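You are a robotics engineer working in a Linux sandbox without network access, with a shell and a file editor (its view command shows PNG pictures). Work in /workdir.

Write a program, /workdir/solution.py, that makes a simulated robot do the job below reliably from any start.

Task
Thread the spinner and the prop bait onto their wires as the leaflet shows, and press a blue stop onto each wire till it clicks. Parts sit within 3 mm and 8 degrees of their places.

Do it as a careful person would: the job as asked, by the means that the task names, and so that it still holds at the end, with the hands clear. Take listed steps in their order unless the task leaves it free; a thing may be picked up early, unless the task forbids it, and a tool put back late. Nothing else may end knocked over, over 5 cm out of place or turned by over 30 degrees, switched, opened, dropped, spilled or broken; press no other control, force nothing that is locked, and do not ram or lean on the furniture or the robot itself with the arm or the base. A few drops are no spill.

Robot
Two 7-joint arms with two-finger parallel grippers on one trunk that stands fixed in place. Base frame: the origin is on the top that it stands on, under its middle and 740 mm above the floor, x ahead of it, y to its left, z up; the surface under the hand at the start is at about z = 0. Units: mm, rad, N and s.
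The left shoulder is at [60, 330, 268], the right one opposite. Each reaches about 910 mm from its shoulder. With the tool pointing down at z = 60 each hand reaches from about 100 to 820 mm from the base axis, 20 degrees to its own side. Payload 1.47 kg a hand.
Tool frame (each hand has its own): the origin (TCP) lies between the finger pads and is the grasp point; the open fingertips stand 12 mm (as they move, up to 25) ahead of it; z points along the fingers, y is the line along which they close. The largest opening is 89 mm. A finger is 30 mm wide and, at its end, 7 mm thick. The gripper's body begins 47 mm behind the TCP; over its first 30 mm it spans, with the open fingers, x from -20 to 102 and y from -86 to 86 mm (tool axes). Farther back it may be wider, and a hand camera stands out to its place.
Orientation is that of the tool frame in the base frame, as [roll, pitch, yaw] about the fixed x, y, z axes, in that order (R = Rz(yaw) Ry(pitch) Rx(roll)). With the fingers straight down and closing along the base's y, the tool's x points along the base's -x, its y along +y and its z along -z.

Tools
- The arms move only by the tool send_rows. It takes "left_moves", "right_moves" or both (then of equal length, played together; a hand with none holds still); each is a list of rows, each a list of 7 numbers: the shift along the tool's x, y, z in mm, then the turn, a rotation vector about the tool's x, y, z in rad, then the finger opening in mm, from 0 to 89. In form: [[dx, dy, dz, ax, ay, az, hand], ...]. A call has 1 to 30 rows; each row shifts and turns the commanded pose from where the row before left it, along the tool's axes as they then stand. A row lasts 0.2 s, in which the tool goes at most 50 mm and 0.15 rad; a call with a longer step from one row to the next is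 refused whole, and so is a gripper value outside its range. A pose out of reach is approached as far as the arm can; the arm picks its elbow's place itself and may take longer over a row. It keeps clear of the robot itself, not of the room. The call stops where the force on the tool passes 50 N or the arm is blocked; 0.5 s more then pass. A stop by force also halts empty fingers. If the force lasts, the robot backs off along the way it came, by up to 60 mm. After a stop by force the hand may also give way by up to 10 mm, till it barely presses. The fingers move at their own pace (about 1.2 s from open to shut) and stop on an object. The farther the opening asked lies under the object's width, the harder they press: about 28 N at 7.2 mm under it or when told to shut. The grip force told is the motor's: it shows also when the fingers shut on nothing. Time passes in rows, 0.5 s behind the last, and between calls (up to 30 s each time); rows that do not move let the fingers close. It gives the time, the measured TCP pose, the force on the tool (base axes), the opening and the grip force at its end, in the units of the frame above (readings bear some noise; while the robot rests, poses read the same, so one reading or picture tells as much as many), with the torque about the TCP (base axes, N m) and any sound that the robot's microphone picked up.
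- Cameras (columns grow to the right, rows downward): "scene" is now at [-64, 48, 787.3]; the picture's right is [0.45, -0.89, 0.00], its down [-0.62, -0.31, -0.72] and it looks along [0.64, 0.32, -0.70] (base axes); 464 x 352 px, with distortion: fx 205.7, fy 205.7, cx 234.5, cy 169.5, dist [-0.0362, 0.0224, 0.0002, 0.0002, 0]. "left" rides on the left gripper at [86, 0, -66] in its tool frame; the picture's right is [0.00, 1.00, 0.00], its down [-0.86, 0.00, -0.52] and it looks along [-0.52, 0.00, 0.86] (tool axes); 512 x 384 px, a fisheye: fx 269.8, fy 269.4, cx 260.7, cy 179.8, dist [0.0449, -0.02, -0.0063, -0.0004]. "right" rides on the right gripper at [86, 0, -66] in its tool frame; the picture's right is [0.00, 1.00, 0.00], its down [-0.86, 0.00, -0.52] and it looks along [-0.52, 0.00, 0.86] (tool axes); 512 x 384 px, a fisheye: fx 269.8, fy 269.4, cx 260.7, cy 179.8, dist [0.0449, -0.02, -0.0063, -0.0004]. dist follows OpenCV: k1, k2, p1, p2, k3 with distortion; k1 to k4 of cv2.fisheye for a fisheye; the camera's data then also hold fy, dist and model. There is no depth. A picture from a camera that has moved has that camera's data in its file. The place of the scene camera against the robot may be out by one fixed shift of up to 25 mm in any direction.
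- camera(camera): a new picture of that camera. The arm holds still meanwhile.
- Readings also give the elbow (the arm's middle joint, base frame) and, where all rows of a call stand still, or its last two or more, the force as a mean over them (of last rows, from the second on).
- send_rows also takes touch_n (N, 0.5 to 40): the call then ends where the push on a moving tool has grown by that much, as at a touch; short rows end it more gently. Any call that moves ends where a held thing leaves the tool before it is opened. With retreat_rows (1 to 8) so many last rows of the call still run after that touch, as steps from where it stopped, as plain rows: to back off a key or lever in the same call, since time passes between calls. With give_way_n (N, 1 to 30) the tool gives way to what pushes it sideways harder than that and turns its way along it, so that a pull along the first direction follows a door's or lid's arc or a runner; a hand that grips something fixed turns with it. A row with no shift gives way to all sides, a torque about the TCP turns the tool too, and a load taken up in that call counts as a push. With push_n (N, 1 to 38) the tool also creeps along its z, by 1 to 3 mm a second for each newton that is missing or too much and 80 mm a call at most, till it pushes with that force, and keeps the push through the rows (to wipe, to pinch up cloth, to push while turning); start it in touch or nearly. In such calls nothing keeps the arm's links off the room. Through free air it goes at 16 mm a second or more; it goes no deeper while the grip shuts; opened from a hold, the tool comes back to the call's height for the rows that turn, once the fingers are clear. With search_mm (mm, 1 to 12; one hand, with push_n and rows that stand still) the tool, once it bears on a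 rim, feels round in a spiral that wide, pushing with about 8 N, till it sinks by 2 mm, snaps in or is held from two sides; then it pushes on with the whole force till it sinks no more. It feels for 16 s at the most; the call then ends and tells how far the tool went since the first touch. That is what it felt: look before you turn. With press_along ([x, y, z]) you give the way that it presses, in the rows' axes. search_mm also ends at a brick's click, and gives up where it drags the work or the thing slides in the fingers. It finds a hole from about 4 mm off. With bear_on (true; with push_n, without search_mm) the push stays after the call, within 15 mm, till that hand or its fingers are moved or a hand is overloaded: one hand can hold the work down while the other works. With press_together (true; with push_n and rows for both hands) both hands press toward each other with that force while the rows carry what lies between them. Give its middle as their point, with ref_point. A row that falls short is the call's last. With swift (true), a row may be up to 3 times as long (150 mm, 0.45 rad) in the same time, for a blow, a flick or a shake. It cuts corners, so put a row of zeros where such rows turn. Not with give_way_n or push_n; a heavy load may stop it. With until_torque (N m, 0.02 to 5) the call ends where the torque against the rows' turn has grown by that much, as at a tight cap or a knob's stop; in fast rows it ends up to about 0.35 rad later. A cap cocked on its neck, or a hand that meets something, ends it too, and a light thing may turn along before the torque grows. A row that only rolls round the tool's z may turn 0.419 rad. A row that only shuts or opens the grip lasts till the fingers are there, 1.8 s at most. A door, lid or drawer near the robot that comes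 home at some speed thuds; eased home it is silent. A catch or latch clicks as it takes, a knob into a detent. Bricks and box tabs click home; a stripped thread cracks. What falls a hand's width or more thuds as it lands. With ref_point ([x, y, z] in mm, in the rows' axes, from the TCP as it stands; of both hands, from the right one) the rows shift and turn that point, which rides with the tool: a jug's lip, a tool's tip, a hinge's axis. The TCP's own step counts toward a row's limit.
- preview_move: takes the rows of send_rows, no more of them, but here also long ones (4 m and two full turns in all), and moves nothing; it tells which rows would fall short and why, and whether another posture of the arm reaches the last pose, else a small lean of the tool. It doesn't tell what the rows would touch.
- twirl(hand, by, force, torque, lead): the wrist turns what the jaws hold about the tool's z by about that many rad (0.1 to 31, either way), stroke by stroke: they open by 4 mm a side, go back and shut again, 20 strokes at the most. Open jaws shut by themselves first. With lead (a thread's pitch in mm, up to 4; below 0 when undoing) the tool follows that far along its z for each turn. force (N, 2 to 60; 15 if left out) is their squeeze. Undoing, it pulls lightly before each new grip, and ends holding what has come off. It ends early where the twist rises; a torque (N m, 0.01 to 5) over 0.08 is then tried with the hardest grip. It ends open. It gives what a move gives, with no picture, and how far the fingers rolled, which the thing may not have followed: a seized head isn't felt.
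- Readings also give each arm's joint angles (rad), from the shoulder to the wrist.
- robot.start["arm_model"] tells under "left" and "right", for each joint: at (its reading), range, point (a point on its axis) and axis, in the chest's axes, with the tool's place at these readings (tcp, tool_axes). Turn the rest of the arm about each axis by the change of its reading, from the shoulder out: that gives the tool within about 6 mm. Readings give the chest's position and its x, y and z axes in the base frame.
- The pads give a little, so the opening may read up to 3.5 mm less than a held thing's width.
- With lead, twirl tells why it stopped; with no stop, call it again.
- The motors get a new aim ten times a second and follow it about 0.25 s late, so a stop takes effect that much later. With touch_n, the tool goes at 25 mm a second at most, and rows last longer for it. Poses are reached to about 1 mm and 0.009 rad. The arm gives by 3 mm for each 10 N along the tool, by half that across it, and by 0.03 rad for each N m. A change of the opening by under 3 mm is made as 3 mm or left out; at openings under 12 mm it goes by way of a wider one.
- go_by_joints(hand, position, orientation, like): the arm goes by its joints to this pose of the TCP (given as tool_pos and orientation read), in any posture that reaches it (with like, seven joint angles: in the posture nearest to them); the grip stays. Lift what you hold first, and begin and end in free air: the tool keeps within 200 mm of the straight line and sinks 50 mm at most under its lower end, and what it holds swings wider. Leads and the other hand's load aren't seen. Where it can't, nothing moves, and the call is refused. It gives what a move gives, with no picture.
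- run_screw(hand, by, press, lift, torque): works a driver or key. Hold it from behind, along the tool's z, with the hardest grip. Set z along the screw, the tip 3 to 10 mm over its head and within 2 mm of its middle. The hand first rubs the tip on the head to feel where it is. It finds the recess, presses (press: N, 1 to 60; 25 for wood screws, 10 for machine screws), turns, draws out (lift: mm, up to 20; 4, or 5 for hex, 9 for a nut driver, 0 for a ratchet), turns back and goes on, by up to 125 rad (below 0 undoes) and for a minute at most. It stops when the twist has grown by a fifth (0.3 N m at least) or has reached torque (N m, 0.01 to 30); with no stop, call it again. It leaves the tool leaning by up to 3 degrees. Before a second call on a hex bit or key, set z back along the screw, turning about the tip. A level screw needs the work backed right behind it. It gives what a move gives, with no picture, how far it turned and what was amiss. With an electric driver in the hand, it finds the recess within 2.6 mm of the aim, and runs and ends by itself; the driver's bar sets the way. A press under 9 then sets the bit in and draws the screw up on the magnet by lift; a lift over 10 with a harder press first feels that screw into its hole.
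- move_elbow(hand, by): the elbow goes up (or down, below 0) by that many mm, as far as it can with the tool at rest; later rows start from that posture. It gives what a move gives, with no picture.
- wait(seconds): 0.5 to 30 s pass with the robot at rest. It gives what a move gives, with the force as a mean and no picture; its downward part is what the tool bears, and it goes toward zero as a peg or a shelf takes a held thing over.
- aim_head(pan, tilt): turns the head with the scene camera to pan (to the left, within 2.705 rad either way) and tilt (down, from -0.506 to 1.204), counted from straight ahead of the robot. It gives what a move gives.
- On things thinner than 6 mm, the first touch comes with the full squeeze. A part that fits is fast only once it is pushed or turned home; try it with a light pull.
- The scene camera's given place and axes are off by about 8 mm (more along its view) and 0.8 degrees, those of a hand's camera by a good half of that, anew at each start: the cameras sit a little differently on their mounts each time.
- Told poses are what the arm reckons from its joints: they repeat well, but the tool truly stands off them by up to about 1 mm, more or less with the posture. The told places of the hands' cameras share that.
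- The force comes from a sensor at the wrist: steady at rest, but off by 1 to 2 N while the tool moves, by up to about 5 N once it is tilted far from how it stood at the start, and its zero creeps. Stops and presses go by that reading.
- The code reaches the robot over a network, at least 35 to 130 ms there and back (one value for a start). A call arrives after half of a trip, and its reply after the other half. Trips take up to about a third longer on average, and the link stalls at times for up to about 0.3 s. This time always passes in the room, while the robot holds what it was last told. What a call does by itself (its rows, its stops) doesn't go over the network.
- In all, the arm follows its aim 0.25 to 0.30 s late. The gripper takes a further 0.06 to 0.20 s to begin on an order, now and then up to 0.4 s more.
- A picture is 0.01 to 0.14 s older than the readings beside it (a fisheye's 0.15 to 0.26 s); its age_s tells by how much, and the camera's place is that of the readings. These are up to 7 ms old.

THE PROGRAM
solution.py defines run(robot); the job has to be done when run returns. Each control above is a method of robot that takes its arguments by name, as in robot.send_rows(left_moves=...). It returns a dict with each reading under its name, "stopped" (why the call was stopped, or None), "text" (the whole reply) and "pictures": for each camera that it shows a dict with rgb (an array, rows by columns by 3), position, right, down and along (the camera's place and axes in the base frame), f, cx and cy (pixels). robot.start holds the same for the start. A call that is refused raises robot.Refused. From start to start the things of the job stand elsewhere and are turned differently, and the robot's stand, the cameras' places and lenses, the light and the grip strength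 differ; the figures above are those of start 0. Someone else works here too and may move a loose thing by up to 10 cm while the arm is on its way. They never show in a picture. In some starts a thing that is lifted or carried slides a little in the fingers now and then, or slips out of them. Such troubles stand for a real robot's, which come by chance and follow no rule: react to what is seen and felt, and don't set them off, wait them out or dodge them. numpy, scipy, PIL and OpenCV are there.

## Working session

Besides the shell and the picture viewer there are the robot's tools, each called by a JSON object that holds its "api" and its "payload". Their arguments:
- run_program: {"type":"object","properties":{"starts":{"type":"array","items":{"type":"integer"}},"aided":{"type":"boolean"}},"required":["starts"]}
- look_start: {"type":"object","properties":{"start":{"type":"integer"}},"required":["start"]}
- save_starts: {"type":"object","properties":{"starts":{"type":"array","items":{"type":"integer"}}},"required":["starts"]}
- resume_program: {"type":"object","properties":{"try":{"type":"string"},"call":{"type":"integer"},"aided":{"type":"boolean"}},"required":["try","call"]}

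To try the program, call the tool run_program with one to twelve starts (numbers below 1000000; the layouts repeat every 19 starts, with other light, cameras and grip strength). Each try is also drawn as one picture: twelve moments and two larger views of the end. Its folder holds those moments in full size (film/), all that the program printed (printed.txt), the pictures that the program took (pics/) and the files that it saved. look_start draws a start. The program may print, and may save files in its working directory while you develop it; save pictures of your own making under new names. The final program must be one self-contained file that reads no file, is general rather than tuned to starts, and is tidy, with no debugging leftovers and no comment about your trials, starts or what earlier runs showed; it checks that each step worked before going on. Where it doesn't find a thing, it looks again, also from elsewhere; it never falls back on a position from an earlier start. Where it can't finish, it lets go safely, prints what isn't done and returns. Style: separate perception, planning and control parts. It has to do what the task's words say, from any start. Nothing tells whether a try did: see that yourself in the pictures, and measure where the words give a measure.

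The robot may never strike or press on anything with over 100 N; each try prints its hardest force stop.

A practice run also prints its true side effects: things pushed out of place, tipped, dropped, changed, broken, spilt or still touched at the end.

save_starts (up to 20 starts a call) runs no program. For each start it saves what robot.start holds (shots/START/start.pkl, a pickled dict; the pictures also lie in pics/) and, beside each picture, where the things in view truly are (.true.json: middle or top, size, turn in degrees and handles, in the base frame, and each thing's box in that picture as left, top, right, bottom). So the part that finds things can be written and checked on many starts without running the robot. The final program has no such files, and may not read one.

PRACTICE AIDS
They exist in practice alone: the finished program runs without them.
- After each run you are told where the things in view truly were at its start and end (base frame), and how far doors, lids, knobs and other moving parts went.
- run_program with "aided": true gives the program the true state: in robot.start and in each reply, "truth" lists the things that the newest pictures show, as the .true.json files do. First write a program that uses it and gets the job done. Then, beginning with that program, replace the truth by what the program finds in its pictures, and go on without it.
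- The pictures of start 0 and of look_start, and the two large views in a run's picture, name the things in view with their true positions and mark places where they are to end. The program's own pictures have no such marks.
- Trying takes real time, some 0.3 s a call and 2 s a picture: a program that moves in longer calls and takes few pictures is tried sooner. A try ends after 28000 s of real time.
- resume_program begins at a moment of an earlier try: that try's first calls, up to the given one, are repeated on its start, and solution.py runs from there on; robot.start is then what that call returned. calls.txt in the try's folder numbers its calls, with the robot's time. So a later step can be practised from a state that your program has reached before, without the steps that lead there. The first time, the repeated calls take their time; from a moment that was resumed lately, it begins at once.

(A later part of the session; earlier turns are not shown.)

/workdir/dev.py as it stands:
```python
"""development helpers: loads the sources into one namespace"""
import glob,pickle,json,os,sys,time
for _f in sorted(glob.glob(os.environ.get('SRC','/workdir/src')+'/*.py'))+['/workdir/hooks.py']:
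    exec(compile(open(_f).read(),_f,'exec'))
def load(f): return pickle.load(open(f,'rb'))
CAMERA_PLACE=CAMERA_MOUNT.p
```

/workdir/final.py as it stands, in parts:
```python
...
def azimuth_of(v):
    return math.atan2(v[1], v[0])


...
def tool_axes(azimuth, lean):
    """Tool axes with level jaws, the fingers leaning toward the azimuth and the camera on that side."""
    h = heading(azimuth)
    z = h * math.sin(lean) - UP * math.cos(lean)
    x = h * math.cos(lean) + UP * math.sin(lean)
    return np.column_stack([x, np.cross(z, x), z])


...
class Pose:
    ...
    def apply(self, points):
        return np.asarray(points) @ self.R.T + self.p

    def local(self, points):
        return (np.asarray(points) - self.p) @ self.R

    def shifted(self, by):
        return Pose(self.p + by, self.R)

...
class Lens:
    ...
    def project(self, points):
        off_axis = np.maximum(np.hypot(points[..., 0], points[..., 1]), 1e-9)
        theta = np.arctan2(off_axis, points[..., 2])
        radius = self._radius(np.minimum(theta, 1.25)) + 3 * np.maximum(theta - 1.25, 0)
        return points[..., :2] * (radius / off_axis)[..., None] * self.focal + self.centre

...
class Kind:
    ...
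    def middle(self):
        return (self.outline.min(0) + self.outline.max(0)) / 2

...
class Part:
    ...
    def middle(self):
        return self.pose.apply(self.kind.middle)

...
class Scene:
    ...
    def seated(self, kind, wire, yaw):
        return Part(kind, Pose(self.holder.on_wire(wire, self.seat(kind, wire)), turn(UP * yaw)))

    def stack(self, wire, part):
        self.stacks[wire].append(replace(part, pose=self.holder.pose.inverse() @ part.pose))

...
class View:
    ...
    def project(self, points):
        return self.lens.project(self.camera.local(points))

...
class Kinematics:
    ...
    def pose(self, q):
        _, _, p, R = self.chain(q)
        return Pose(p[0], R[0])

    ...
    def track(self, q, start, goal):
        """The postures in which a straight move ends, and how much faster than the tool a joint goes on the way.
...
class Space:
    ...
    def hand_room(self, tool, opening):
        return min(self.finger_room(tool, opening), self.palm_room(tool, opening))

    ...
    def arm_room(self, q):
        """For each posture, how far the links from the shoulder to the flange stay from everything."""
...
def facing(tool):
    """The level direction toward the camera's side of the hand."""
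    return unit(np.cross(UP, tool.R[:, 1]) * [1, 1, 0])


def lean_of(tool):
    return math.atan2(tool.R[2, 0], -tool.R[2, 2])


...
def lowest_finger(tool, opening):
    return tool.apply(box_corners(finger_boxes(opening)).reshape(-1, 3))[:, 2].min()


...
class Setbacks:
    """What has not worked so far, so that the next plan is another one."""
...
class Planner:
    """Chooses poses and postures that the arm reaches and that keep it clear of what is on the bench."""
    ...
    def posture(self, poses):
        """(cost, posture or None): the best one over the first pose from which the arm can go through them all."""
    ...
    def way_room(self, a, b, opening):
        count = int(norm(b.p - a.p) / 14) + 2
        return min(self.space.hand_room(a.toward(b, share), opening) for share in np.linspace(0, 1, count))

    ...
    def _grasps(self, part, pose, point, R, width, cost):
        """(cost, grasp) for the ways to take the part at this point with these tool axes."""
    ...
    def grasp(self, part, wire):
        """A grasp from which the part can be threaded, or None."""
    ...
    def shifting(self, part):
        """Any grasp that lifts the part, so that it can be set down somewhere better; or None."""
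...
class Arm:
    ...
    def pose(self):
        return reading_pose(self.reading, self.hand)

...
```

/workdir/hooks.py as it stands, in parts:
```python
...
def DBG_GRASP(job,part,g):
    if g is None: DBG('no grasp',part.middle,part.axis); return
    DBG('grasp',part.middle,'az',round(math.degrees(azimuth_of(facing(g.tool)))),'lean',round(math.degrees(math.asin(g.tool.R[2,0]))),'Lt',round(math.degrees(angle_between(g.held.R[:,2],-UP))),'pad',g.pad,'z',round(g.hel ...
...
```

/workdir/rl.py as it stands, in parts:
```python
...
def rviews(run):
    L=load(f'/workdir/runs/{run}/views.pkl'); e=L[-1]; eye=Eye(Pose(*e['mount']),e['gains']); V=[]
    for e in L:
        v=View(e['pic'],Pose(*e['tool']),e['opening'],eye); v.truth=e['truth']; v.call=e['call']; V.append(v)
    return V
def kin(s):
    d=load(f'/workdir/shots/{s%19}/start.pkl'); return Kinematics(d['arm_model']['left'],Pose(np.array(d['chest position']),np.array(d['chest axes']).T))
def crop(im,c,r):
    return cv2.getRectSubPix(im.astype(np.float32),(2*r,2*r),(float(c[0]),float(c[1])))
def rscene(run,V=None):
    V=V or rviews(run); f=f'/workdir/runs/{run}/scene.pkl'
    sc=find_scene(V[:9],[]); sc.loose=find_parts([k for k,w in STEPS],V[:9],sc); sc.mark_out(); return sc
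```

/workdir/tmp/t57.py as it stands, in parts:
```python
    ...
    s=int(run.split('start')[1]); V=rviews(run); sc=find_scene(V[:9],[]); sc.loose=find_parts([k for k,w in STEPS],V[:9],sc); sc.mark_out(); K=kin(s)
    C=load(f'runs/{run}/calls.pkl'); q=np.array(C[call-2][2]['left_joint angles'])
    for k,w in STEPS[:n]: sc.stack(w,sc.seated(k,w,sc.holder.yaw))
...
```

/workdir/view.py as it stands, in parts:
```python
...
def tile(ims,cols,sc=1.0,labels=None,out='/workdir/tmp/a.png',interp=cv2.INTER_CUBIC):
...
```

```bash
cd /workdir; cat rl.py; cat tmp/pl1.py | head -40; cat view.py
```

```text
"""replays: views of a run"""
exec(open('/workdir/view.py').read())
np.set_printoptions(precision=2,suppress=True,linewidth=200)
def rviews(run):
    L=load(f'/workdir/runs/{run}/views.pkl'); e=L[-1]; eye=Eye(Pose(*e['mount']),e['gains']); V=[]
    for e in L:
        v=View(e['pic'],Pose(*e['tool']),e['opening'],eye); v.truth=e['truth']; v.call=e['call']; V.append(v)
    return V
def kin(s):
    d=load(f'/workdir/shots/{s%19}/start.pkl'); return Kinematics(d['arm_model']['left'],Pose(np.array(d['chest position']),np.array(d['chest axes']).T))
def crop(im,c,r):
    return cv2.getRectSubPix(im.astype(np.float32),(2*r,2*r),(float(c[0]),float(c[1])))
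def rscene(run,V=None):
    V=V or rviews(run); f=f'/workdir/runs/{run}/scene.pkl'
    sc=find_scene(V[:9],[]); sc.loose=find_parts([k for k,w in STEPS],V[:9],sc); sc.mark_out(); return sc
exec(open('/workdir/rl.py').read()); np.set_printoptions(precision=1)
deg=lambda a:round(math.degrees(a))
for run in sys.argv[1:]:
    s=int(run.split('start')[1]); sc=rscene(run); K=kin(s); q=np.array(load(f'shots/{s%19}/start.pkl')['left_joint angles'])
    q=K.solve(raised(K.pose(q)).p,K.pose(q).R,q)[0][0]; SB=Setbacks()
    print('start',s,deg(sc.holder.yaw))
    for kind,wire in STEPS:
        p=[p for p in sc.loose if p.kind is kind][0]; t0=time.time(); P=Planner(K,sc,q,SB,p); g=P.grasp(p,wire); print('%14s'%kind.name,end=' '); sc.loose.remove(p); yaw=0
        if g:
            r=P.route(g.posture,math.inf); t1=time.time(); q=K.solve(g.hover.p,g.hover.R,g.posture)[0][0]; P=Planner(K,sc,q,SB); th,c=P.threading(g,wire); t2=time.time(); low=P.low_approach(g,th.stroke); t3=time.time(); yaw=th.yaw-sc.holder.yaw
            print('az',deg(azimuth_of(facing(g.tool))),'->',deg(azimuth_of(facing(th.stroke.lookouts[0]))),'yaw',deg(wrap(yaw)),'c',round(c,1),'t',round(t1-t0,1),round(t2-t1,1),round(t3-t2,1),'hops',r is not None and len(r),'low',low and (round(low[0].p[2]),round(low[2].p[2]),round(low[0].gap(low[2])[0]),round(P.follow(q[None],P.tool,tuple(in_steps((P.tool,*low,*th.stroke.poses),60,0.3)))[0],1))); q=th.stroke.posture
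        else: print('no grasp')
        sc.stacks[wire].append(Part(kind,Pose(np.array([wire.offset,0,sc.seat(kind,wire)]),turn(UP*yaw))))
exec(open('/workdir/dev.py').read())
def tile(ims,cols,sc=1.0,labels=None,out='/workdir/tmp/a.png',interp=cv2.INTER_CUBIC):
    ims=[np.dstack([i]*3) if i.ndim==2 else i for i in ims]
    ims=[cv2.resize(np.ascontiguousarray(np.clip(i,0,255).astype(np.uint8)),None,fx=sc,fy=sc,interpolation=interp) if sc!=1 else np.clip(i,0,255).astype(np.uint8) for i in ims]
    h=max(i.shape[0] for i in ims);w=max(i.shape[1] for i in ims); rows=(len(ims)+cols-1)//cols
    M=np.zeros((rows*h,cols*w,3),np.uint8)
    for k,i in enumerate(ims):
        M[k//cols*h:k//cols*h+i.shape[0],k%cols*w:k%cols*w+i.shape[1]]=i
        if labels: cv2.putText(M,str(labels[k]),(k%cols*w+3,k//cols*h+13),0,0.42,(255,255,0),1)
    cv2.imwrite(out,M[...,::-1])
```

```bash
cd /workdir; awk '/\[469\] =====/,/\[643\]/' runs/039_start44/dbg.txt | cut -c1-220 | head -70
```

```text
[469] ===== spinner blade spinner 825.4
[469] grasp [519.2 526.4   7.2] az -50 lean 26 Lt 46 pad [-9.8  0.  19.6] z 6  op 24.5 [-0.7 -0.1  0.1  2.1  0.5  1.1 -1.8]
[476] view 91
[478] view 92
[478] posture drift [0.26, -0.0, -0.27, -0.01, 0.11, 0.05, -0.07] [40.]
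[478] again spinner blade [520.  526.8   6.6] [ 0.2 -0.3  0.9] 1.05 2
[478] settled spinner blade above 0.6
[484] closed 10.5 [-0.2 -0.4 -0. ]
[485] load [ 0.5  0.3 -0.1]
[486] load [-0.1 -0.1  0. ]
[487] view 93
[487] in hand -0.4 score 184 next 90
[487] thread plan -29 165 123.0 [-0.4 -0.3 -0.   2.5  1.   0.7 -1.6]
[487] low way [array([529.7, 511.4,  67.9]), array([512.5, 476.9,  73.7]), array([488.2, 428.2,  81.9]), array([488.2, 428.2, 237.9])]
[489] view 94
[491] view 95
[491] in hand 5.6 score 172 next 164
[491] support 100
[491] holder [-0.7  2.1  0. ] 0.1
[495]   stopped at 167.7 [-0.4 -0.5  0.8]
[496]   stopped at 165.4 [-0.4 -1.3  1.1]
[497]   stopped at 164.3 [ 0.3 -1.5  1.7]
[498]   stopped at 163.8 [ 0.4 -1.7  2.2]
[498] enter False [-0.5 -0.3  1.8] [ 0.4 -1.7  2.2]
[499] thread plan -29 165 123.0 [-0.4 -0.4  0.   2.5  1.   0.7 -1.6]
[499] low way None
[501] view 96
[503] view 97
[503] in hand -0.0 score 187 next 185
[503] support 179
[503] holder [-0.5  0.2  0. ] 0.0
[508]   stopped at 164.4 [ 0.5 -1.4  1.9]
[509]   stopped at 164.1 [ 0.7 -1.4  2.3]
[509] enter False [ 0.1 -0.4  2.1] [ 0.7 -1.4  2.3]
[513]   stopped at 170.0 [0.6 0.  1.5]
[514]   stopped at 169.3 [-0.6 -0.2  1.4]
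[514] enter False [ 1.3 -0.3  7.3] [-0.6 -0.2  1.4]
[518]   stopped at 164.6 [-0.2 -1.5  2. ]
[519]   stopped at 164.4 [-0.6 -1.   2.3]
[519] enter False [-2.2  1.1  2.4] [-0.6 -1.   2.3]
[520] thread plan -29 165 123.0 [-0.4 -0.4  0.   2.5  1.   0.7 -1.6]
[520] low way None
[522] view 98
[524] view 99
[524] in hand 0.2 score 188 next 185
[524] support 181
[524] holder [-0.  -0.1  0. ] -0.0
[529]   stopped at 167.7 [ 0.1 -0.8  1.2]
[530]   stopped at 167.0 [ 0.  -0.6  1.1]
[530] enter False [0.9 3.9 5. ] [ 0.  -0.6  1.1]
[535]   stopped at 165.2 [1.1 0.  2.2]
[536]   stopped at 165.2 [ 0.9 -0.5  2.2]
[536] enter False [ 0.2 -0.4  3.2] [ 0.9 -0.5  2.2]
[540]   stopped at 167.1 [ 1.9 -0.4  1.6]
[541]   stopped at 165.4 [ 1.1 -0.7  2.6]
[542]   stopped at 165.4 [ 0.5 -0.5  2.2]
[542] enter False [ 9.  -1.5  3.4] [ 0.5 -0.5  2.2]
[548] enter True [ -4.2   2.9 -13.5] [ 0.3 -1.1  1.1]
[551]   feel 0.5
[553]   feel -1.8
[554] thread plan -29 165 123.0 [-0.4 -0.4  0.   2.5  1.   0.7 -1.6]
[554] low way None
[556] view 100
[558] view 101
[558] in hand -5.0 score 189 next 183
[558] support 181
[558] holder [0.2 0.4 0. ] 0.1
[559] heard thud
[559] SLIPPED 0.0 [554.9 339.6 237.6] stopped in row 5 (left hand): the held thing left the tool; the commanded pose is now the measured one
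[566] view 102
```

```bash
cd /workdir; cat > tmp/t70.py <<'EOF'
exec(open('/workdir/rl.py').read())
V=rviews('039_start44'); ims=[];L=[]
for i in (93,94,95,96,97,98,100,101):
    v=V[i]; c=v.project(v.tool.apply(PAD_POINT)); ims.append(crop(v.raw,c,70)); L.append(i)
    t=[t for t in v.truth if t['name']=='spinner blade']
    if t: print(i,v.tool.local(np.array(t[0]['centre'])),t[0]['yaw'])
tile(ims,4,2.4,L)
EOF
python tmp/t70.py
```

```text
93 [-26.83   0.04  16.68] 129.0
94 [-28.39  -0.53  35.  ] 135.0
95 [-27.14  -0.23  35.09] 151.0
96 [-28.24  -0.2   35.27] 151.0
97 [-28.22   0.41  35.72] 151.0
98 [-28.19  -0.44  35.9 ] 151.0
100 [-29.49   0.02  35.94] 151.0
101 [-29.     0.11  36.59] 151.0
```

View /workdir/tmp/a.png

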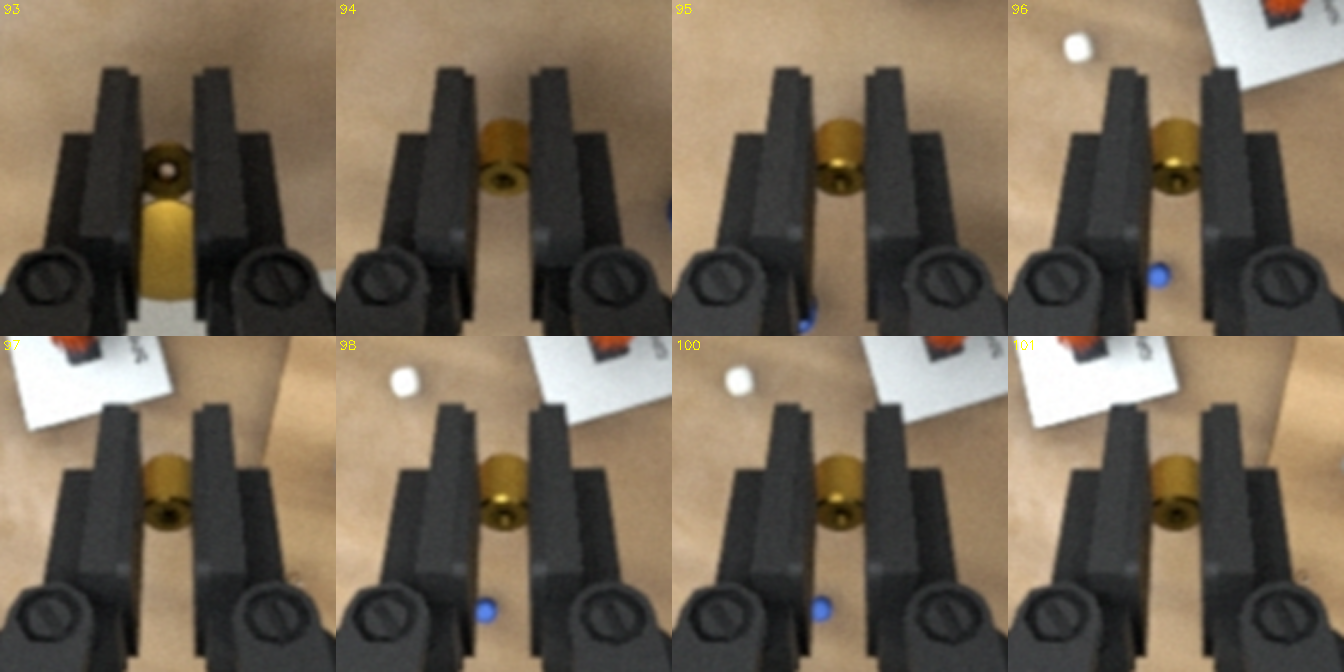

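```bash
cd /workdir; for r in runs/021_* runs/022_* runs/023_* runs/027_* runs/030_* runs/031_* runs/039_*; do awk -v r=$(basename $r) '/=====/{h=$3" "$4} /in hand/ && $2=="in" {s=$4; if (s>2.5||s<-2.5|| $6<1.12*$8) print r, h, $0} /enter False/{print r,h,$0}' $r/dbg.txt; done | cut -c1-110 | awk '{k=$1" "$2" "$3; if (k!=p) printf "\n%s:",k; p=k; $1=$2=$3=""; gsub(/score|next|in hand|enter/,""); printf "%s;",$0}' | tr -s ' ' | cut -c1-250
```

```text
021_start0 red bead: [277] 2.6 131 96;
021_start1 striped body: [208] -0.0 469 436;
021_start1 stop prop: [684] -2.6 130 88; [748] -0.2 107 96;
021_start12 red bead: [293] -5.8 307 234;
021_start4 striped body: [186] -0.0 202 183;
021_start4 red bead: [222] -4.6 155 107;
021_start4 white bead: [666] -7.0 199 146;
022_start10 striped body: [324] -0.4 222 215;
022_start11 striped body: [239] -1.6 200 182; [248] 0.2 495 445;
022_start12 red bead: [555] -5.0 161 114;
022_start12 white bead: [1128] -6.4 197 144; [1134] False [ 4.7 -2.3 2.7] [ 0.8 -0.8 1.4];
022_start13 spinner blade: [649] 4.6 37 31; [792] -3.0 281 216; [796] False [-0.1 0.6 0. ] [-1.4 -0.2 1.1];
022_start13 white bead: [1043] -11.0 68 61;
022_start16 skirt spinner: [251] 2.6 90 66; [455] -5.8 45 44; [682] -3.4 110 103; [691] 2.2 180 170; [695] False [-0.6 0.2 0.3] [-0.5 -0.2 1.5]; [703] -0.0 182 169; [707] False [ 0.2 -0.2 0.6] [-0.3 -0.1 1.2]; [713] False [1.1 2.4 0.7] [-0.6 -0.1 1.3
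022_start16 striped body: [827] -0.4 184 168; [836] -1.4 474 460;
022_start17 striped body: [1012] -0.2 535 492;
022_start17 head prop: [1504] False [ 0.2 0.2 -1.1] [-1. -0.4 2.1]; [1514] False [-0.6 -0.3 -1.1] [-0.6 -0.3 2.1]; [1519] False [ 2.4 1. -0.7] [-0.9 -0.3 2.1]; [1525] False [-2.3 -0.5 -0.8] [-0.6 -0.2 1.7]; [1530] -0.4 197 180; [1535] False [-0.9 2.9
022_start7 striped body: [850] -1.2 426 390;
022_start8 propeller prop: [191] False [ 1.3 -1. 7.6] [-0.3 -0.7 1.8];
022_start8 skirt spinner: [300] 2.6 149 95; [389] 5.0 345 265; [393] False [0.4 0.2 1.9] [ 0.8 -0.9 1.3]; [402] False [-0.3 -0.1 2.2] [ 0.8 -1. 1.2];
023_start14 striped body: [190] 0.2 230 217; [194] -1.6 444 431;
023_start14 red bead: [246] -6.2 318 231;
023_start2 spinner blade: [330] 6.8 17 15;
023_start5 red bead: [509] -5.2 125 92;
023_start6 white bead: [183] -0.0 91 84; [198] -5.6 134 102;
023_start6 stop spinner: [669] False [ 0.1 -0.3 -2.7] [-1.4 -2.6 3.1]; [680] -4.0 125 96; [684] False [-0.1 -0.3 -0.7] [-1.9 -2.3 1.3];
023_start7 skirt spinner: [138] -1.0 41 38;
023_start9 striped body: [205] -1.4 389 355;
030_start20 striped body: [193] 0.2 506 460;
030_start26 striped body: [329] 0.2 269 247;
030_start26 red bead: [486] 2.6 183 130;
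030_start27 striped body: [194] -0.4 206 199; [198] 0.2 420 415;
030_start30 striped body: [198] -0.8 223 214; [202] 0.2 528 489;
030_start30 red bead: [282] False [ 0.3 0.2 -1. ] [-1.6 2. 1.2];
030_start35 striped body: [272] -2.2 173 163; [276] 1.8 412 399;
030_start37 striped body: [190] -0.0 243 237; [194] -0.0 465 449;
031_start24 striped body: [198] -0.0 495 448;
031_start25 striped body: [301] False [ 0.2 0.9 -0.9] [-1.7 -0.3 0.8]; [314] False [ 0.2 0.2 -0.6] [-1.7 0.1 0.8];
031_start31 striped body: [311] -2.6 269 228;
031_start31 red bead: [453] -5.8 156 109;
031_start31 white bead: [784] -6.6 196 152;
031_start33 striped body: [195] 0.2 244 231; [199] -0.0 444 432;
031_start34 striped body: [196] -0.8 213 193;
031_start35 striped body: [196] -2.0 174 167; [200] 1.6 402 376;
031_start36 stop spinner: [545] False [ 0.1 0.2 -2.3] [-0.8 -0.7 -0.1];
031_start38 striped body: [243] -0.0 440 397;
031_start5 red bead: [260] -3.0 145 98;
031_start5 spinner blade: [558] -0.4 17 16;
039_start43 striped body: [220] -1.4 414 403;
039_start44 striped body: [323] False [ 2.2 -0.8 -1.5] [ 0. -0.6 5. ];
039_start44 spinner blade: [491] 5.6 172 164; [498] False [-0.5 -0.3 1.8] [ 0.4 -1.7 2.2]; [503] -0.0 187 185; [509] False [ 0.1 -0.4 2.1] [ 0.7 -1.4 2.3]; [514] False [ 1.3 -0.3 7.3] [-0.6 -0.2 1.4]; [519] False [-2.2 1.1 2.4] [-0.6 -1. 2.3]; [524] 
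039_start44 stop prop: [1247] False [ 0.4 0.3 -1.1] [ 0. -1.4 4.7]; [1261] False [ 1.5 -0.2 -1.5] [ 0. -1. 6.]; [1270] False [ 2.7 1.8 -1.4] [ 0.1 -1.1 5.7]; [1288] -3.8 158 77;
039_start45 striped body: [322] -0.4 260 236; [326] 0.2 505 481;
039_start46 skirt spinner: [101] False [ 1.7 1.5 -0.8] [0.1 0.1 1.2];
039_start46 striped body: [203] 0.6 209 209; [207] -0.2 417 411;
039_start46 white bead: [422] 2.8 69 51;
039_start47 striped body: [218] 0.6 225 202; [222] -1.6 418 391;
039_start48 striped body: [396] -1.0 224 208; [400] 0.2 461 414;
039_start48 white bead: [704] -4.6 74 54;
039_start49 red bead: [420] -4.8 155 136;
```

```bash
cd /workdir; for r in runs/0[12]* runs/03[01]_* runs/039_*; do [ -f $r/dbg.txt ] && awk -v r=$(basename $r) '/=====/{h=$3" "$4} /INJECT/{inj=1} /closed/{c=$1} /SLIPPED/{ if(!inj) print r, h, "closed",c, substr($0,1,70); inj=0}' $r/dbg.txt; done | cut -c1-140; ls runs | wc -l; ls runs | cut -c1-3 | uniq -c | awk '{printf "%s:%s ",$2,$1}'
```

```text
021_start1 stop spinner closed [533] [536] SLIPPED 0.0 [621.1 226.1 270.3] stopped in row 7 (left hand): th
021_start1 stop prop closed [816] [820] SLIPPED 0.0 [536.9 461.7 269.6] stopped (left hand): the held th
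021_start12 stop prop closed [755] [782] SLIPPED 0.0 [500.7 342.4 271.8] stopped (left hand): the held th
021_start12 stop prop closed [1326] [1431] SLIPPED 0.0 [482.8 323.  270.9] stopped in row 2 (left hand): t
021_start12 stop prop closed [1920] [1972] SLIPPED 0.0 [483.6 323.9 270.8] stopped (left hand): the held t
021_start4 red bead closed [306] [310] SLIPPED 0.0 [539.2 420.5 270.1] stopped (left hand): the held th
021_start6 striped body closed [313] [316] SLIPPED 0.0 [548.2 263.6 227.8] stopped in row 6 (left hand): th
022_start11 stop prop closed [957] [960] SLIPPED 0.0 [504.3 503.1 160. ] stopped in row 4 (left hand): th
022_start12 white bead closed [273] [283] SLIPPED 0.0 [469.  468.7  48.6] stopped in row 1 (left hand): th
022_start12 bullet weight closed [405] [406] SLIPPED 0.0 [752.2 581.2  66.6] stopped in row 6 (left hand): th
022_start16 skirt spinner closed [375] [378] SLIPPED 0.0 [543.7 339.4 190.6] stopped in row 5 (left hand): th
022_start16 red bead closed [1015] [1024] SLIPPED 0.0 [566.9 433.8 222.8] stopped in row 5 (left hand): t
022_start8 striped body closed [564] [576] SLIPPED 0.0 [478.1 327.1 227.2] stopped in row 3 (left hand): th
023_start18 skirt spinner closed [77] [90] SLIPPED 0.0 [671.1 354.2 216.5] stopped in row 1 (left hand): the
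023_start5 red bead closed [306] [317] SLIPPED 0.0 [495.3 394.  223.7] stopped in row 5 (left hand): th
023_start5 red bead closed [437] [444] SLIPPED 0.0 [552.7 175.9 215.7] stopped in row 6 (left hand): th
023_start5 red bead closed [507] [515] SLIPPED 0.0 [596.5 226.9 221. ] stopped in row 4 (left hand): th
023_start7 skirt spinner closed [191] [202] SLIPPED 0.0 [666.4 327.1 212.8] stopped in row 8 (left hand): th
023_start9 head prop closed [360] [365] SLIPPED 0.0 [615.7 430.8  65. ] stopped in row 5 (left hand): th
030_start26 striped body closed [326] [332] SLIPPED 0.0 [514.1 272.8  86.2] stopped in row 4 (left hand): th
030_start5 spinner blade closed [522] [523] SLIPPED 0.0 [752.2 480.3  53.1] None
031_start31 bullet weight closed [149] [153] SLIPPED 0.0 [697.4 478.2  67.7] stopped in row 7 (left hand): th
031_start38 bullet weight closed [181] [183] SLIPPED 0.0 [751.4 447.9  81.5] stopped in row 6 (left hand): th
031_start40 red bead closed [276] [278] SLIPPED 0.0 [415.2 147.2  65.7] stopped in row 3 (left hand): th
039_start41 white bead closed [126] [135] SLIPPED 0.0 [510.9 390.1 222.4] stopped in row 5 (left hand): th
039_start44 spinner blade closed [484] [559] SLIPPED 0.0 [554.9 339.6 237.6] stopped in row 5 (left hand): th
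039_start48 bullet weight closed [275] [281] SLIPPED 0.0 [547.4 360.8  64.4] stopped in row 4 (left hand): th
039_start49 red bead closed [230] [236] SLIPPED 0.0 [637.3 391.1 170.2] stopped in row 4 (left hand): th
112
002:1 003:1 004:1 005:1 006:1 007:1 008:4 009:2 010:8 011:1 012:1 013:1 014:1 015:1 016:1 017:1 018:3 019:1 020:1 021:6 022:8 023:10 024:1 025:1 026:1 027:8 028:1 029:1 030:12 031:12 032:1 033:1 034:1 035:1 036:1 037:1 038:1 039:12 
```

```bash
cd /workdir; cat > tmp/t71.py <<'EOF'
exec(open('/workdir/rl.py').read())
run='039_start42'; V=rviews(run); sc=rscene(run,V); K=kin(42); C=load(f'runs/{run}/calls.pkl')
for kind,wire in STEPS[:8]:
    p=[p for p in sc.loose if p.kind is kind][0]; sc.loose.remove(p); sc.stack(wire,sc.seated(kind,wire,sc.holder.yaw))
print(sc.other_board and sc.other_board.pose.p, K.low,K.high)
p=[p for p in sc.loose if p.kind is HEAD][0]; print(p.middle,math.degrees(p.yaw))
q=np.array(C[430][2]['left_joint angles']); P=Planner(K,sc,q,Setbacks(),p)
ap=P._approach
def spy(g,o):
    r=ap(g,o); print(' lean',round(math.degrees(lean_of(g.tool))),'az',round(math.degrees(azimuth_of(facing(g.tool)))),'pad',g.pad,'z',round(g.held.local(g.pad)[2],1),g.opening,'room',round(P.space.hand_room(g.tool,g.opening),1),r and (round(r[0],1),r[1] is not None)); return r
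P._approach=spy
g=P.grasp(p,PROP_BAIT); print(g.pad,g.held.local(g.pad))
p2=replace(p,pose=p.pose.shifted([924.1-p.middle[0],502.5-p.middle[1],0])); sc.loose=[x for x in sc.loose if x is not p]+[p2]
q=np.array(C[494][2]['left_joint angles']); P=Planner(K,sc,q,Setbacks(),p2); g=P.grasp(p2,PROP_BAIT); print(g.pad,g.hover.p,g.tool.p,P.tool.p,q)
print(P.way_room(P.tool,g.hover,g.opening))
q1,pace=K.track(q[None],P.tool,g.hover); print(q1,pace,P.space.arm_room(q1))
q2,pace=K.track(q1,g.hover,g.tool); print(q2,pace,P.space.arm_room(q2))
EOF
python tmp/t71.py | tail -70
```

```text
 lean 46 az 12 pad [-11.9    0.    21.82] z 15.5 32.2 room 0.2 None
 lean 58 az 57 pad [-10.     0.    19.92] z 10.0 32.2 room -2.7 None
 lean 58 az -33 pad [-10.     0.    19.92] z 10.0 32.2 room -5.0 None
 lean 34 az 27 pad [-7.5   0.   17.42] z 15.5 32.2 room -3.1 None
 lean 34 az -3 pad [-7.5   0.   17.42] z 15.5 32.2 room -1.2 None
 lean 46 az 42 pad [-10.     0.    19.92] z 15.5 32.2 room -1.5 None
 lean 46 az -18 pad [-10.     0.    19.92] z 15.5 32.2 room 4.5 None
 lean 58 az 57 pad [-7.5   0.   17.42] z 13.0 32.2 room -2.7 None
 lean 58 az -33 pad [-7.5   0.   17.42] z 13.0 32.2 room -6.0 None
 lean 46 az 42 pad [-7.5   0.   17.42] z 18.0 32.2 room -2.3 None
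 lean 46 az -18 pad [-7.5   0.   17.42] z 18.0 32.2 room 3.8 None
 lean 58 az 27 pad [-4.    0.   17.42] z 18.0 39.2 room -3.0 None
 lean 58 az -3 pad [-4.    0.   17.42] z 18.0 39.2 room -3.1 None
 lean 58 az 27 pad [-10.     0.    19.92] z 13.0 32.2 room -3.0 None
 lean 58 az -3 pad [-10.     0.    19.92] z 13.0 32.2 room -1.3 None
 lean 58 az 42 pad [-11.9    0.    21.82] z 13.0 39.2 room -1.7 None
 lean 58 az -18 pad [-11.9    0.    21.82] z 13.0 39.2 room 0.4 None
 lean 34 az 27 pad [-4.    0.   17.42] z 15.5 32.2 room -3.1 None
 lean 34 az -3 pad [-4.    0.   17.42] z 15.5 32.2 room -2.8 None
 lean 58 az 42 pad [-4.   0.  21.2] z 13.0 39.2 room -3.4 None
 lean 58 az -18 pad [-4.   0.  21.2] z 13.0 39.2 room -2.6 None
 lean 58 az 27 pad [-7.5   0.   17.42] z 15.5 32.2 room -3.1 None
 lean 58 az -3 pad [-7.5   0.   17.42] z 15.5 32.2 room -1.7 None
 lean 46 az 42 pad [-4.    0.   17.42] z 18.0 32.2 room -2.9 None
 lean 46 az -18 pad [-4.    0.   17.42] z 18.0 32.2 room 0.4 None
 lean 46 az 27 pad [-11.9    0.    21.82] z 18.0 39.2 room 2.7 (0.0, False)
 lean 46 az -3 pad [-11.9    0.    21.82] z 18.0 39.2 room 3.3 (4.6, True)
 lean 34 az 12 pad [-11.9    0.    21.82] z 15.5 39.2 room 0.5 None
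 lean 58 az 12 pad [-11.9    0.    21.82] z 15.5 39.2 room 0.3 None
 lean 58 az 27 pad [-4.    0.   17.42] z 15.5 32.2 room -3.5 None
 lean 58 az -3 pad [-4.    0.   17.42] z 15.5 32.2 room -3.2 None
 lean 46 az 12 pad [-10.     0.    19.92] z 18.0 32.2 room 0.1 None
 lean 58 az 42 pad [-11.9    0.    21.82] z 10.0 32.2 room -3.1 None
 lean 58 az -18 pad [-11.9    0.    21.82] z 10.0 32.2 room -1.2 None
 lean 46 az 27 pad [-11.9    0.    21.82] z 15.5 32.2 room 0.1 None
 lean 46 az -3 pad [-11.9    0.    21.82] z 15.5 32.2 room 2.4 (4.8, True)
 lean 58 az 42 pad [-10.     0.    19.92] z 15.5 39.2 room -1.6 None
 lean 58 az -18 pad [-10.     0.    19.92] z 15.5 39.2 room -0.2 None
 lean 34 az 12 pad [-11.9    0.    21.82] z 13.0 32.2 room -1.6 None
 lean 58 az 12 pad [-11.9    0.    21.82] z 13.0 32.2 room -1.6 None
 lean 58 az 12 pad [-4.   0.  21.2] z 13.0 32.2 room -3.4 None
 lean 58 az 42 pad [-7.5   0.   17.42] z 18.0 39.2 room -2.0 None
 lean 58 az -18 pad [-7.5   0.   17.42] z 18.0 39.2 room -1.4 None
 lean 34 az 12 pad [-10.     0.    19.92] z 18.0 39.2 room 0.5 None
 lean 58 az 12 pad [-10.     0.    19.92] z 18.0 39.2 room 0.0 None
 lean 34 az 27 pad [-11.9    0.    21.82] z 15.5 39.2 room 0.8 None
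 lean 34 az -3 pad [-11.9    0.    21.82] z 15.5 39.2 room 1.6 (0.0, False)
 lean 58 az 42 pad [-4.    0.   17.42] z 18.0 39.2 room -3.2 None
 lean 58 az -18 pad [-4.    0.   17.42] z 18.0 39.2 room -1.4 None
 lean 58 az 42 pad [-10.     0.    19.92] z 13.0 32.2 room -3.4 None
 lean 58 az -18 pad [-10.     0.    19.92] z 13.0 32.2 room -1.5 None
 lean 58 az 57 pad [-11.9    0.    21.82] z 13.0 39.2 room -1.3 None
 lean 58 az -33 pad [-11.9    0.    21.82] z 13.0 39.2 room -1.5 None
 lean 58 az -33 pad [-4.   0.  21.2] z 13.0 39.2 room -2.5 None
 lean 58 az 57 pad [-4.   0.  21.2] z 13.0 39.2 room -4.0 None
 lean 46 az 42 pad [-11.9    0.    21.82] z 18.0 39.2 room 2.7 (0.0, False)
 lean 46 az -18 pad [-11.9    0.    21.82] z 18.0 39.2 room 7.8 None
 lean 58 az 42 pad [-7.5   0.   17.42] z 15.5 32.2 room -3.4 None
 lean 58 az -18 pad [-7.5   0.   17.42] z 15.5 32.2 room -2.7 None
 lean 46 az 27 pad [-10.     0.    19.92] z 18.0 32.2 room 0.0 None
 lean 46 az -3 pad [-10.     0.    19.92] z 18.0 32.2 room 2.3 (4.8, True)
 lean 34 az 12 pad [-10.     0.    19.92] z 15.5 32.2 room -1.8 None
 lean 58 az 12 pad [-10.     0.    19.92] z 15.5 32.2 room -1.4 None
 lean 58 az 27 pad [-11.9    0.    21.82] z 15.5 39.2 room 0.1 None
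 lean 58 az -3 pad [-11.9    0.    21.82] z 15.5 39.2 room 1.6 (5.1, True)
[-11.9    0.    21.82] [-0.   0.  15.5]
[-11.9    0.    21.82] [911.93 503.29  66.65] [911.93 503.29  31.65] [912.64 502.74  65.7 ] [-0.52  1.53  0.79  0.72 -0.62  0.11 -0.31]
20.0
[[-0.53  1.53  0.78  0.74 -0.62  0.1  -0.3 ]] [0.26] [20.6]
[[-0.47  1.65  0.86  0.58 -0.6   0.13 -0.42]] [1.31] [12.02]
```

```bash
cd /workdir; for r in runs/021_start4 runs/030_start23 runs/0*_start4; do echo $r; awk '/===== head/{f=1} /===== white bead spinner/{f=0} f' $r/dbg.txt | grep -E "grasp|closed|again|in hand|MISS" | cut -c1-170; done; echo; grep -h -A14 "===== head" runs/02[123]_*/dbg.txt runs/03[019]_*/dbg.txt | grep -E " grasp .*pad|closed" | awk '/grasp/{match($0,/lean [0-9-]+ Lt [0-9]+ pad \[[^]]*\] z [0-9]+/); s=substr($0,RSTART,RLENGTH)} /closed/{print s, $3}' | sort | uniq -c | sort -k1nr | head -40
```

```text
runs/021_start4
[504] grasp [901.8 505.4  12.5] az -3 lean 46 Lt 46 pad [-11.9   0.   21.8] z 18  op 39.2 [-0.5  1.1  0.8  0.7 -0.6  0.7 -0.2]
[513] again head [901.3 505.1  11.3] [-0.  0.  1.] 1.07 [0.94] 2
[518] MISSED 0.0
[520] grasp [901.3 505.1  12.5] az -3 lean 46 Lt 46 pad [-11.9   0.   21.8] z 18  op 39.2 [-0.5  1.1  0.8  0.7 -0.6  0.7 -0.1]
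[527] again head [915.4 505.9   3.5] [-0.2 -0.   1. ] 0.87 [0.93] 2
[527] grasp [915.4 505.9   3.5] az -3 lean 56 Lt 46 pad [-11.9   0.   21.8] z 18  op 39.2 [-0.6  1.1  0.7  0.9 -0.6  0.3 -0.1]
[534] again head [916.6 505.7  14. ] [-0.  0.  1.] 1.09 [0.93] 4
[538] closed 23.0 [ 0.2 -1.   0.2]
[540] in hand 2.2 score 146 next 96
[548] in hand -0.2 score 338 next 242
runs/030_start23
[407] grasp [901.6 505.6  12.5] az -3 lean 46 Lt 46 pad [-11.9   0.   21.8] z 16  op 39.2 [-0.5  1.1  0.7  0.7 -0.5  0.7 -0.2]
[416] again head [901.2 505.6  13.5] [-0.  0.  1.] 1.08 2
[421] closed 0.0 [-0.5 -0.1  0.7]
[421] MISSED 0.0
[423] no grasp [901.2 505.6  12.5] [ 0. -0.  1.]
[440] again head [915.5 504.5   6.1] [ 0.1  0.  -1. ] 1.02 4
[440] grasp [915.5 504.5  13. ] az -3 lean 60 Lt 125 pad [-4.   0.  17.4] z 6 SHIFT op 38.887028727630764 [-0.6  1.1  0.7  1.  -0.5  0.2 -0.2]
[448] again head [916.4 504.   13.3] [-0.1  0.   1. ] 1.07 6
[452] closed 23.2 [0.3 0.2 0.2]
[455] in hand 0.4 score 138 next 95
[459] in hand -0.0 score 281 next 198
runs/018_start4
[268] no grasp [901.7 505.6  12.5] [-0. -0.  1.]
[268] no grasp [901.7 505.6  12.5] [-0. -0.  1.]
[268] no grasp [901.7 505.6  12.5] [-0. -0.  1.]
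[268] no grasp [901.7 505.6  12.5] [-0. -0.  1.]
[268] no grasp [901.7 505.6  12.5] [-0. -0.  1.]
[268] no grasp [901.7 505.6  12.5] [-0. -0.  1.]
[268] no grasp [901.7 505.6  12.5] [-0. -0.  1.]
[268] no grasp [901.7 505.6  12.5] [-0. -0.  1.]
[268] no grasp [901.7 505.6  12.5] [-0. -0.  1.]
[268] no grasp [901.7 505.6  12.5] [-0. -0.  1.]
runs/021_start4
[504] grasp [901.8 505.4  12.5] az -3 lean 46 Lt 46 pad [-11.9   0.   21.8] z 18  op 39.2 [-0.5  1.1  0.8  0.7 -0.6  0.7 -0.2]
[513] again head [901.3 505.1  11.3] [-0.  0.  1.] 1.07 [0.94] 2
[518] MISSED 0.0
[520] grasp [901.3 505.1  12.5] az -3 lean 46 Lt 46 pad [-11.9   0.   21.8] z 18  op 39.2 [-0.5  1.1  0.8  0.7 -0.6  0.7 -0.1]
[527] again head [915.4 505.9   3.5] [-0.2 -0.   1. ] 0.87 [0.93] 2
[527] grasp [915.4 505.9   3.5] az -3 lean 56 Lt 46 pad [-11.9   0.   21.8] z 18  op 39.2 [-0.6  1.1  0.7  0.9 -0.6  0.3 -0.1]
[534] again head [916.6 505.7  14. ] [-0.  0.  1.] 1.09 [0.93] 4
[538] closed 23.0 [ 0.2 -1.   0.2]
[540] in hand 2.2 score 146 next 96
[548] in hand -0.2 score 338 next 242
runs/027_start4

      5 lean 46 Lt 46 pad [-9.1  0.  19. ] z 10 23.1
      5 lean 46 Lt 46 pad [-9.1  0.  19. ] z 10 25.2
      4 lean 46 Lt 46 pad [-9.1  0.  19. ] z 10 23.2
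      4 lean 46 Lt 46 pad [-9.1  0.  19. ] z 10 24.8
      3 lean 46 Lt 46 pad [-9.1  0.  19. ] z 10 23.3
      3 lean 46 Lt 46 pad [-9.1  0.  19. ] z 10 23.5
      3 lean 46 Lt 46 pad [-9.1  0.  19. ] z 10 24.4
      2 lean 10 Lt 10 pad [-4.   0.  18.4] z 10 24.8
      2 lean 46 Lt 46 pad [-11.9   0.   21.8] z 10 23.5
      2 lean 46 Lt 46 pad [-9.1  0.  19. ] z 10 23.0
      2 lean 46 Lt 46 pad [-9.1  0.  19. ] z 10 23.6
      2 lean 46 Lt 46 pad [-9.1  0.  19. ] z 10 24.9
      2 lean 46 Lt 46 pad [-9.1  0.  19. ] z 10 25.1
      2 lean 46 Lt 46 pad [-9.1  0.  19. ] z 10 25.3
      1 lean 10 Lt 10 pad [-4.   0.  18.4] z 10 25.0
      1 lean 10 Lt 10 pad [-7.8  0.  17.8] z 10 24.8
      1 lean 46 Lt 46 pad [-10.    0.   19.9] z 10 23.1
      1 lean 46 Lt 46 pad [-10.    0.   19.9] z 10 23.2
      1 lean 46 Lt 46 pad [-11.9   0.   21.8] z 10 23.7
      1 lean 46 Lt 46 pad [-11.9   0.   21.8] z 15 0.0
      1 lean 46 Lt 46 pad [-11.9   0.   21.8] z 16 0.0
      1 lean 46 Lt 46 pad [-9.1  0.  19. ] z 10 25.4
```

```bash
cd /workdir; cat > tmp/t72.py <<'EOF'
exec(open('/workdir/rl.py').read())
V=rviews('039_start42'); ims=[];L=[]
for i,v in enumerate(V):
    if 438<=v.call<=466:
        ims.append(v.raw); L.append((i,v.call)); print(i,v.call,[(t['centre'],t['yaw']) for t in v.truth if t['name']=='lure head'])
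tile(ims[:6],3,1.0,L)
EOF
python tmp/t72.py
```

```text
84 439 [([902.0, 505.0, 13.0], 86.0)]
85 441 [([902.0, 505.0, 13.0], 86.0)]
86 452 [([925.0, 502.0, 13.0], 134.0)]
87 457 [([925.0, 502.0, 13.0], 134.0)]
88 461 [([925.0, 502.0, 13.0], 134.0)]
89 465 [([925.0, 502.0, 13.0], 134.0)]
```

View /workdir/tmp/a.png

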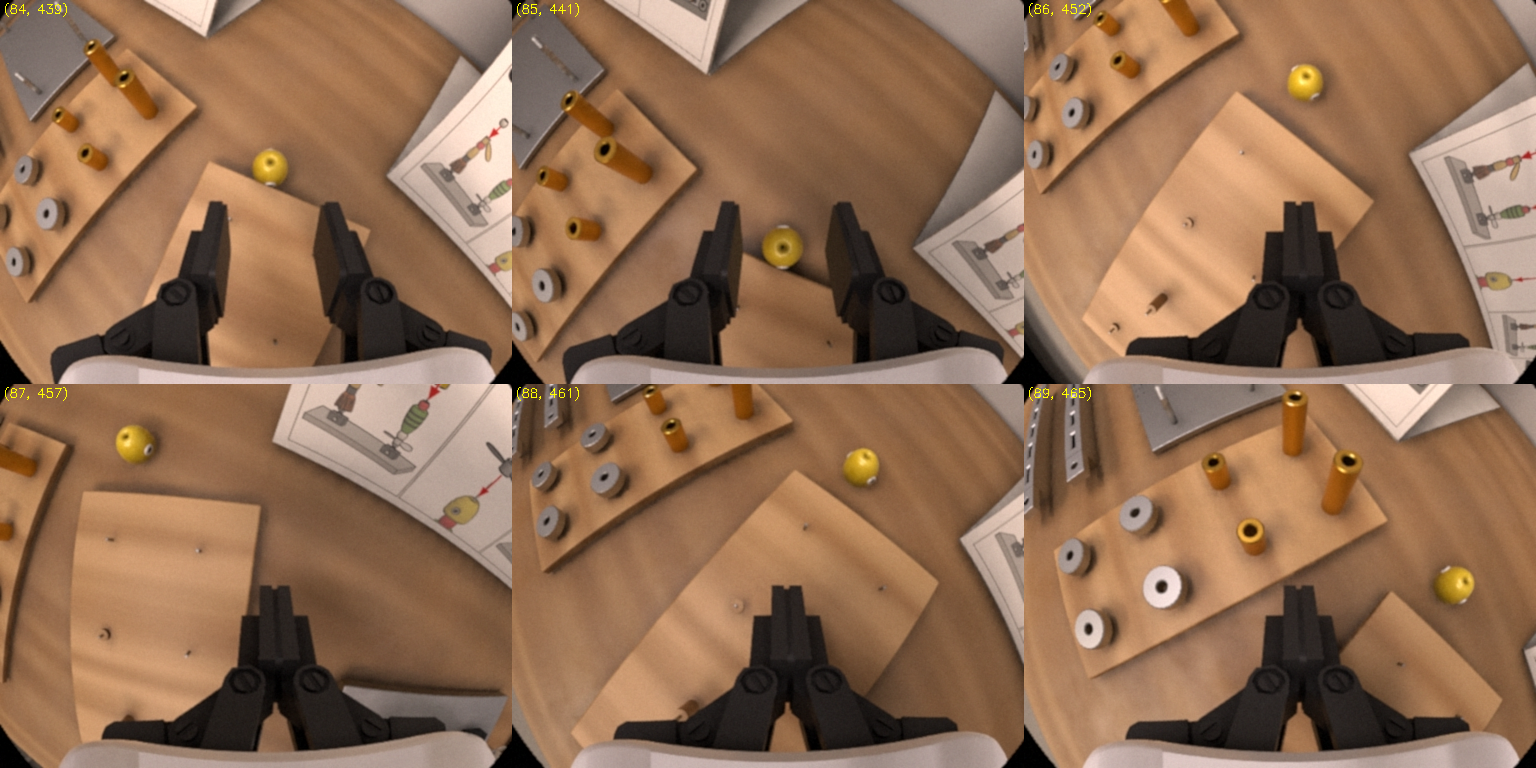

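```bash
cd /workdir; cat > tmp/t73.py <<'EOF'
exec(open('/workdir/rl.py').read())
run='039_start42'; V=rviews(run); sc=rscene(run,V); K=kin(42); C=load(f'runs/{run}/calls.pkl')
for kind,wire in STEPS[:8]:
    p=[p for p in sc.loose if p.kind is kind][0]; sc.loose.remove(p); sc.stack(wire,sc.seated(kind,wire,sc.holder.yaw))
p=[p for p in sc.loose if p.kind is HEAD][0]
q=np.array(C[430][2]['left_joint angles']); P=Planner(K,sc,q,Setbacks(),p)
print([ (b.pose.p,math.degrees(azimuth_of(b.pose.R[:,0]))) for b in sc.boards])
t0=time.time()
for az in range(-24,40,4):
  row=[]
  for lean in range(16,70,6):
    R=tool_axes(math.radians(az),math.radians(lean)); best=None
    for h in (8,10,12,13,14,15.5,17,18):
        for cost,g in P._grasps(p,p.pose,p.pose.apply(h*UP),R,25.2,0):
            if P.space.hand_room(g.tool,g.opening)>0.9:
                low=lowest_finger(g.tool,25)
                if best is None or low<best[0]: best=(low,g)
    if best is None: row.append('   -  '); continue
    ok=P.posture((best[1].tool.shifted(35*UP),best[1].tool))[1] is not None
    row.append('%5.1f%s'%(best[0],'*' if ok else ' '))
  print('%4d'%az,' '.join(row))
object.__setattr__(HEAD,'grip_heights',(10,13))
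t0=time.time(); g=P.grasp(p,PROP_BAIT); print(g,time.time()-t0)
g=P.shifting(p); print(time.time()-t0); STATE['echo']=1; DBG_GRASP(None,p,g); print(g.tool.R,g.width)
EOF
python tmp/t73.py | tail -70
```

```text
[(array([463.42, 231.68,   0.  ]), -45.35491814425655), (array([767.42, 547.68,   0.  ]), -26.733789802504784)]
 -24    -      -      -      -     2.2    2.2    3.4   13.1*    -  
 -20    -      -      -      -     2.2    3.4    5.4*  11.5*    -  
 -16    -      -      -     2.3    3.5    5.4    5.4*   8.1*    -  
 -12    -      -      -     4.3    5.5    6.1*   6.9*   8.0*    -  
  -8    -      -      -     6.3    7.5    7.9*   7.9*   9.0*    -  
  -4    -      -      -     9.3    9.2   10.1*  10.1*  10.1*    -  
   0    -      -      -    11.6   11.5   11.4*  10.4*  10.5*    -  
   4    -      -      -    13.3   13.2   13.1*  13.1*  11.5*    -  
   8    -      -      -    13.3   13.2   13.1*  13.1*  13.1*    -  
  12    -      -      -    13.3   13.2   13.1*  13.1*  13.1     -  
  16    -      -      -    13.3   13.2   13.1*  13.1   13.1   13.2 
  20    -      -      -    13.3   13.2   13.1*  13.1   13.1   13.2 
  24    -      -      -    13.3   13.2   13.1   13.1   13.1   13.2 
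  28    -      -      -    13.3   13.2   13.1   13.1   13.1   13.2 
  32    -      -      -    13.3   13.2   13.1   13.1   13.1   13.2 
  36    -      -      -    13.3   13.2   13.1   13.1   13.1   13.2 
None 0.8559463024139404
2.0565450191497803
grasp [901.16 505.74  12.5 ] az -18 lean 48 Lt 48 pad [-10.     0.    19.93] z 13 SHIFT op 38.91937635626152 [-0.6   0.84  0.47  1.1   0.29  0.6  -0.9 ]
[[ 0.64 -0.31  0.71]
 [-0.21 -0.95 -0.23]
 [ 0.74  0.   -0.67]] 24.919376356261523
```

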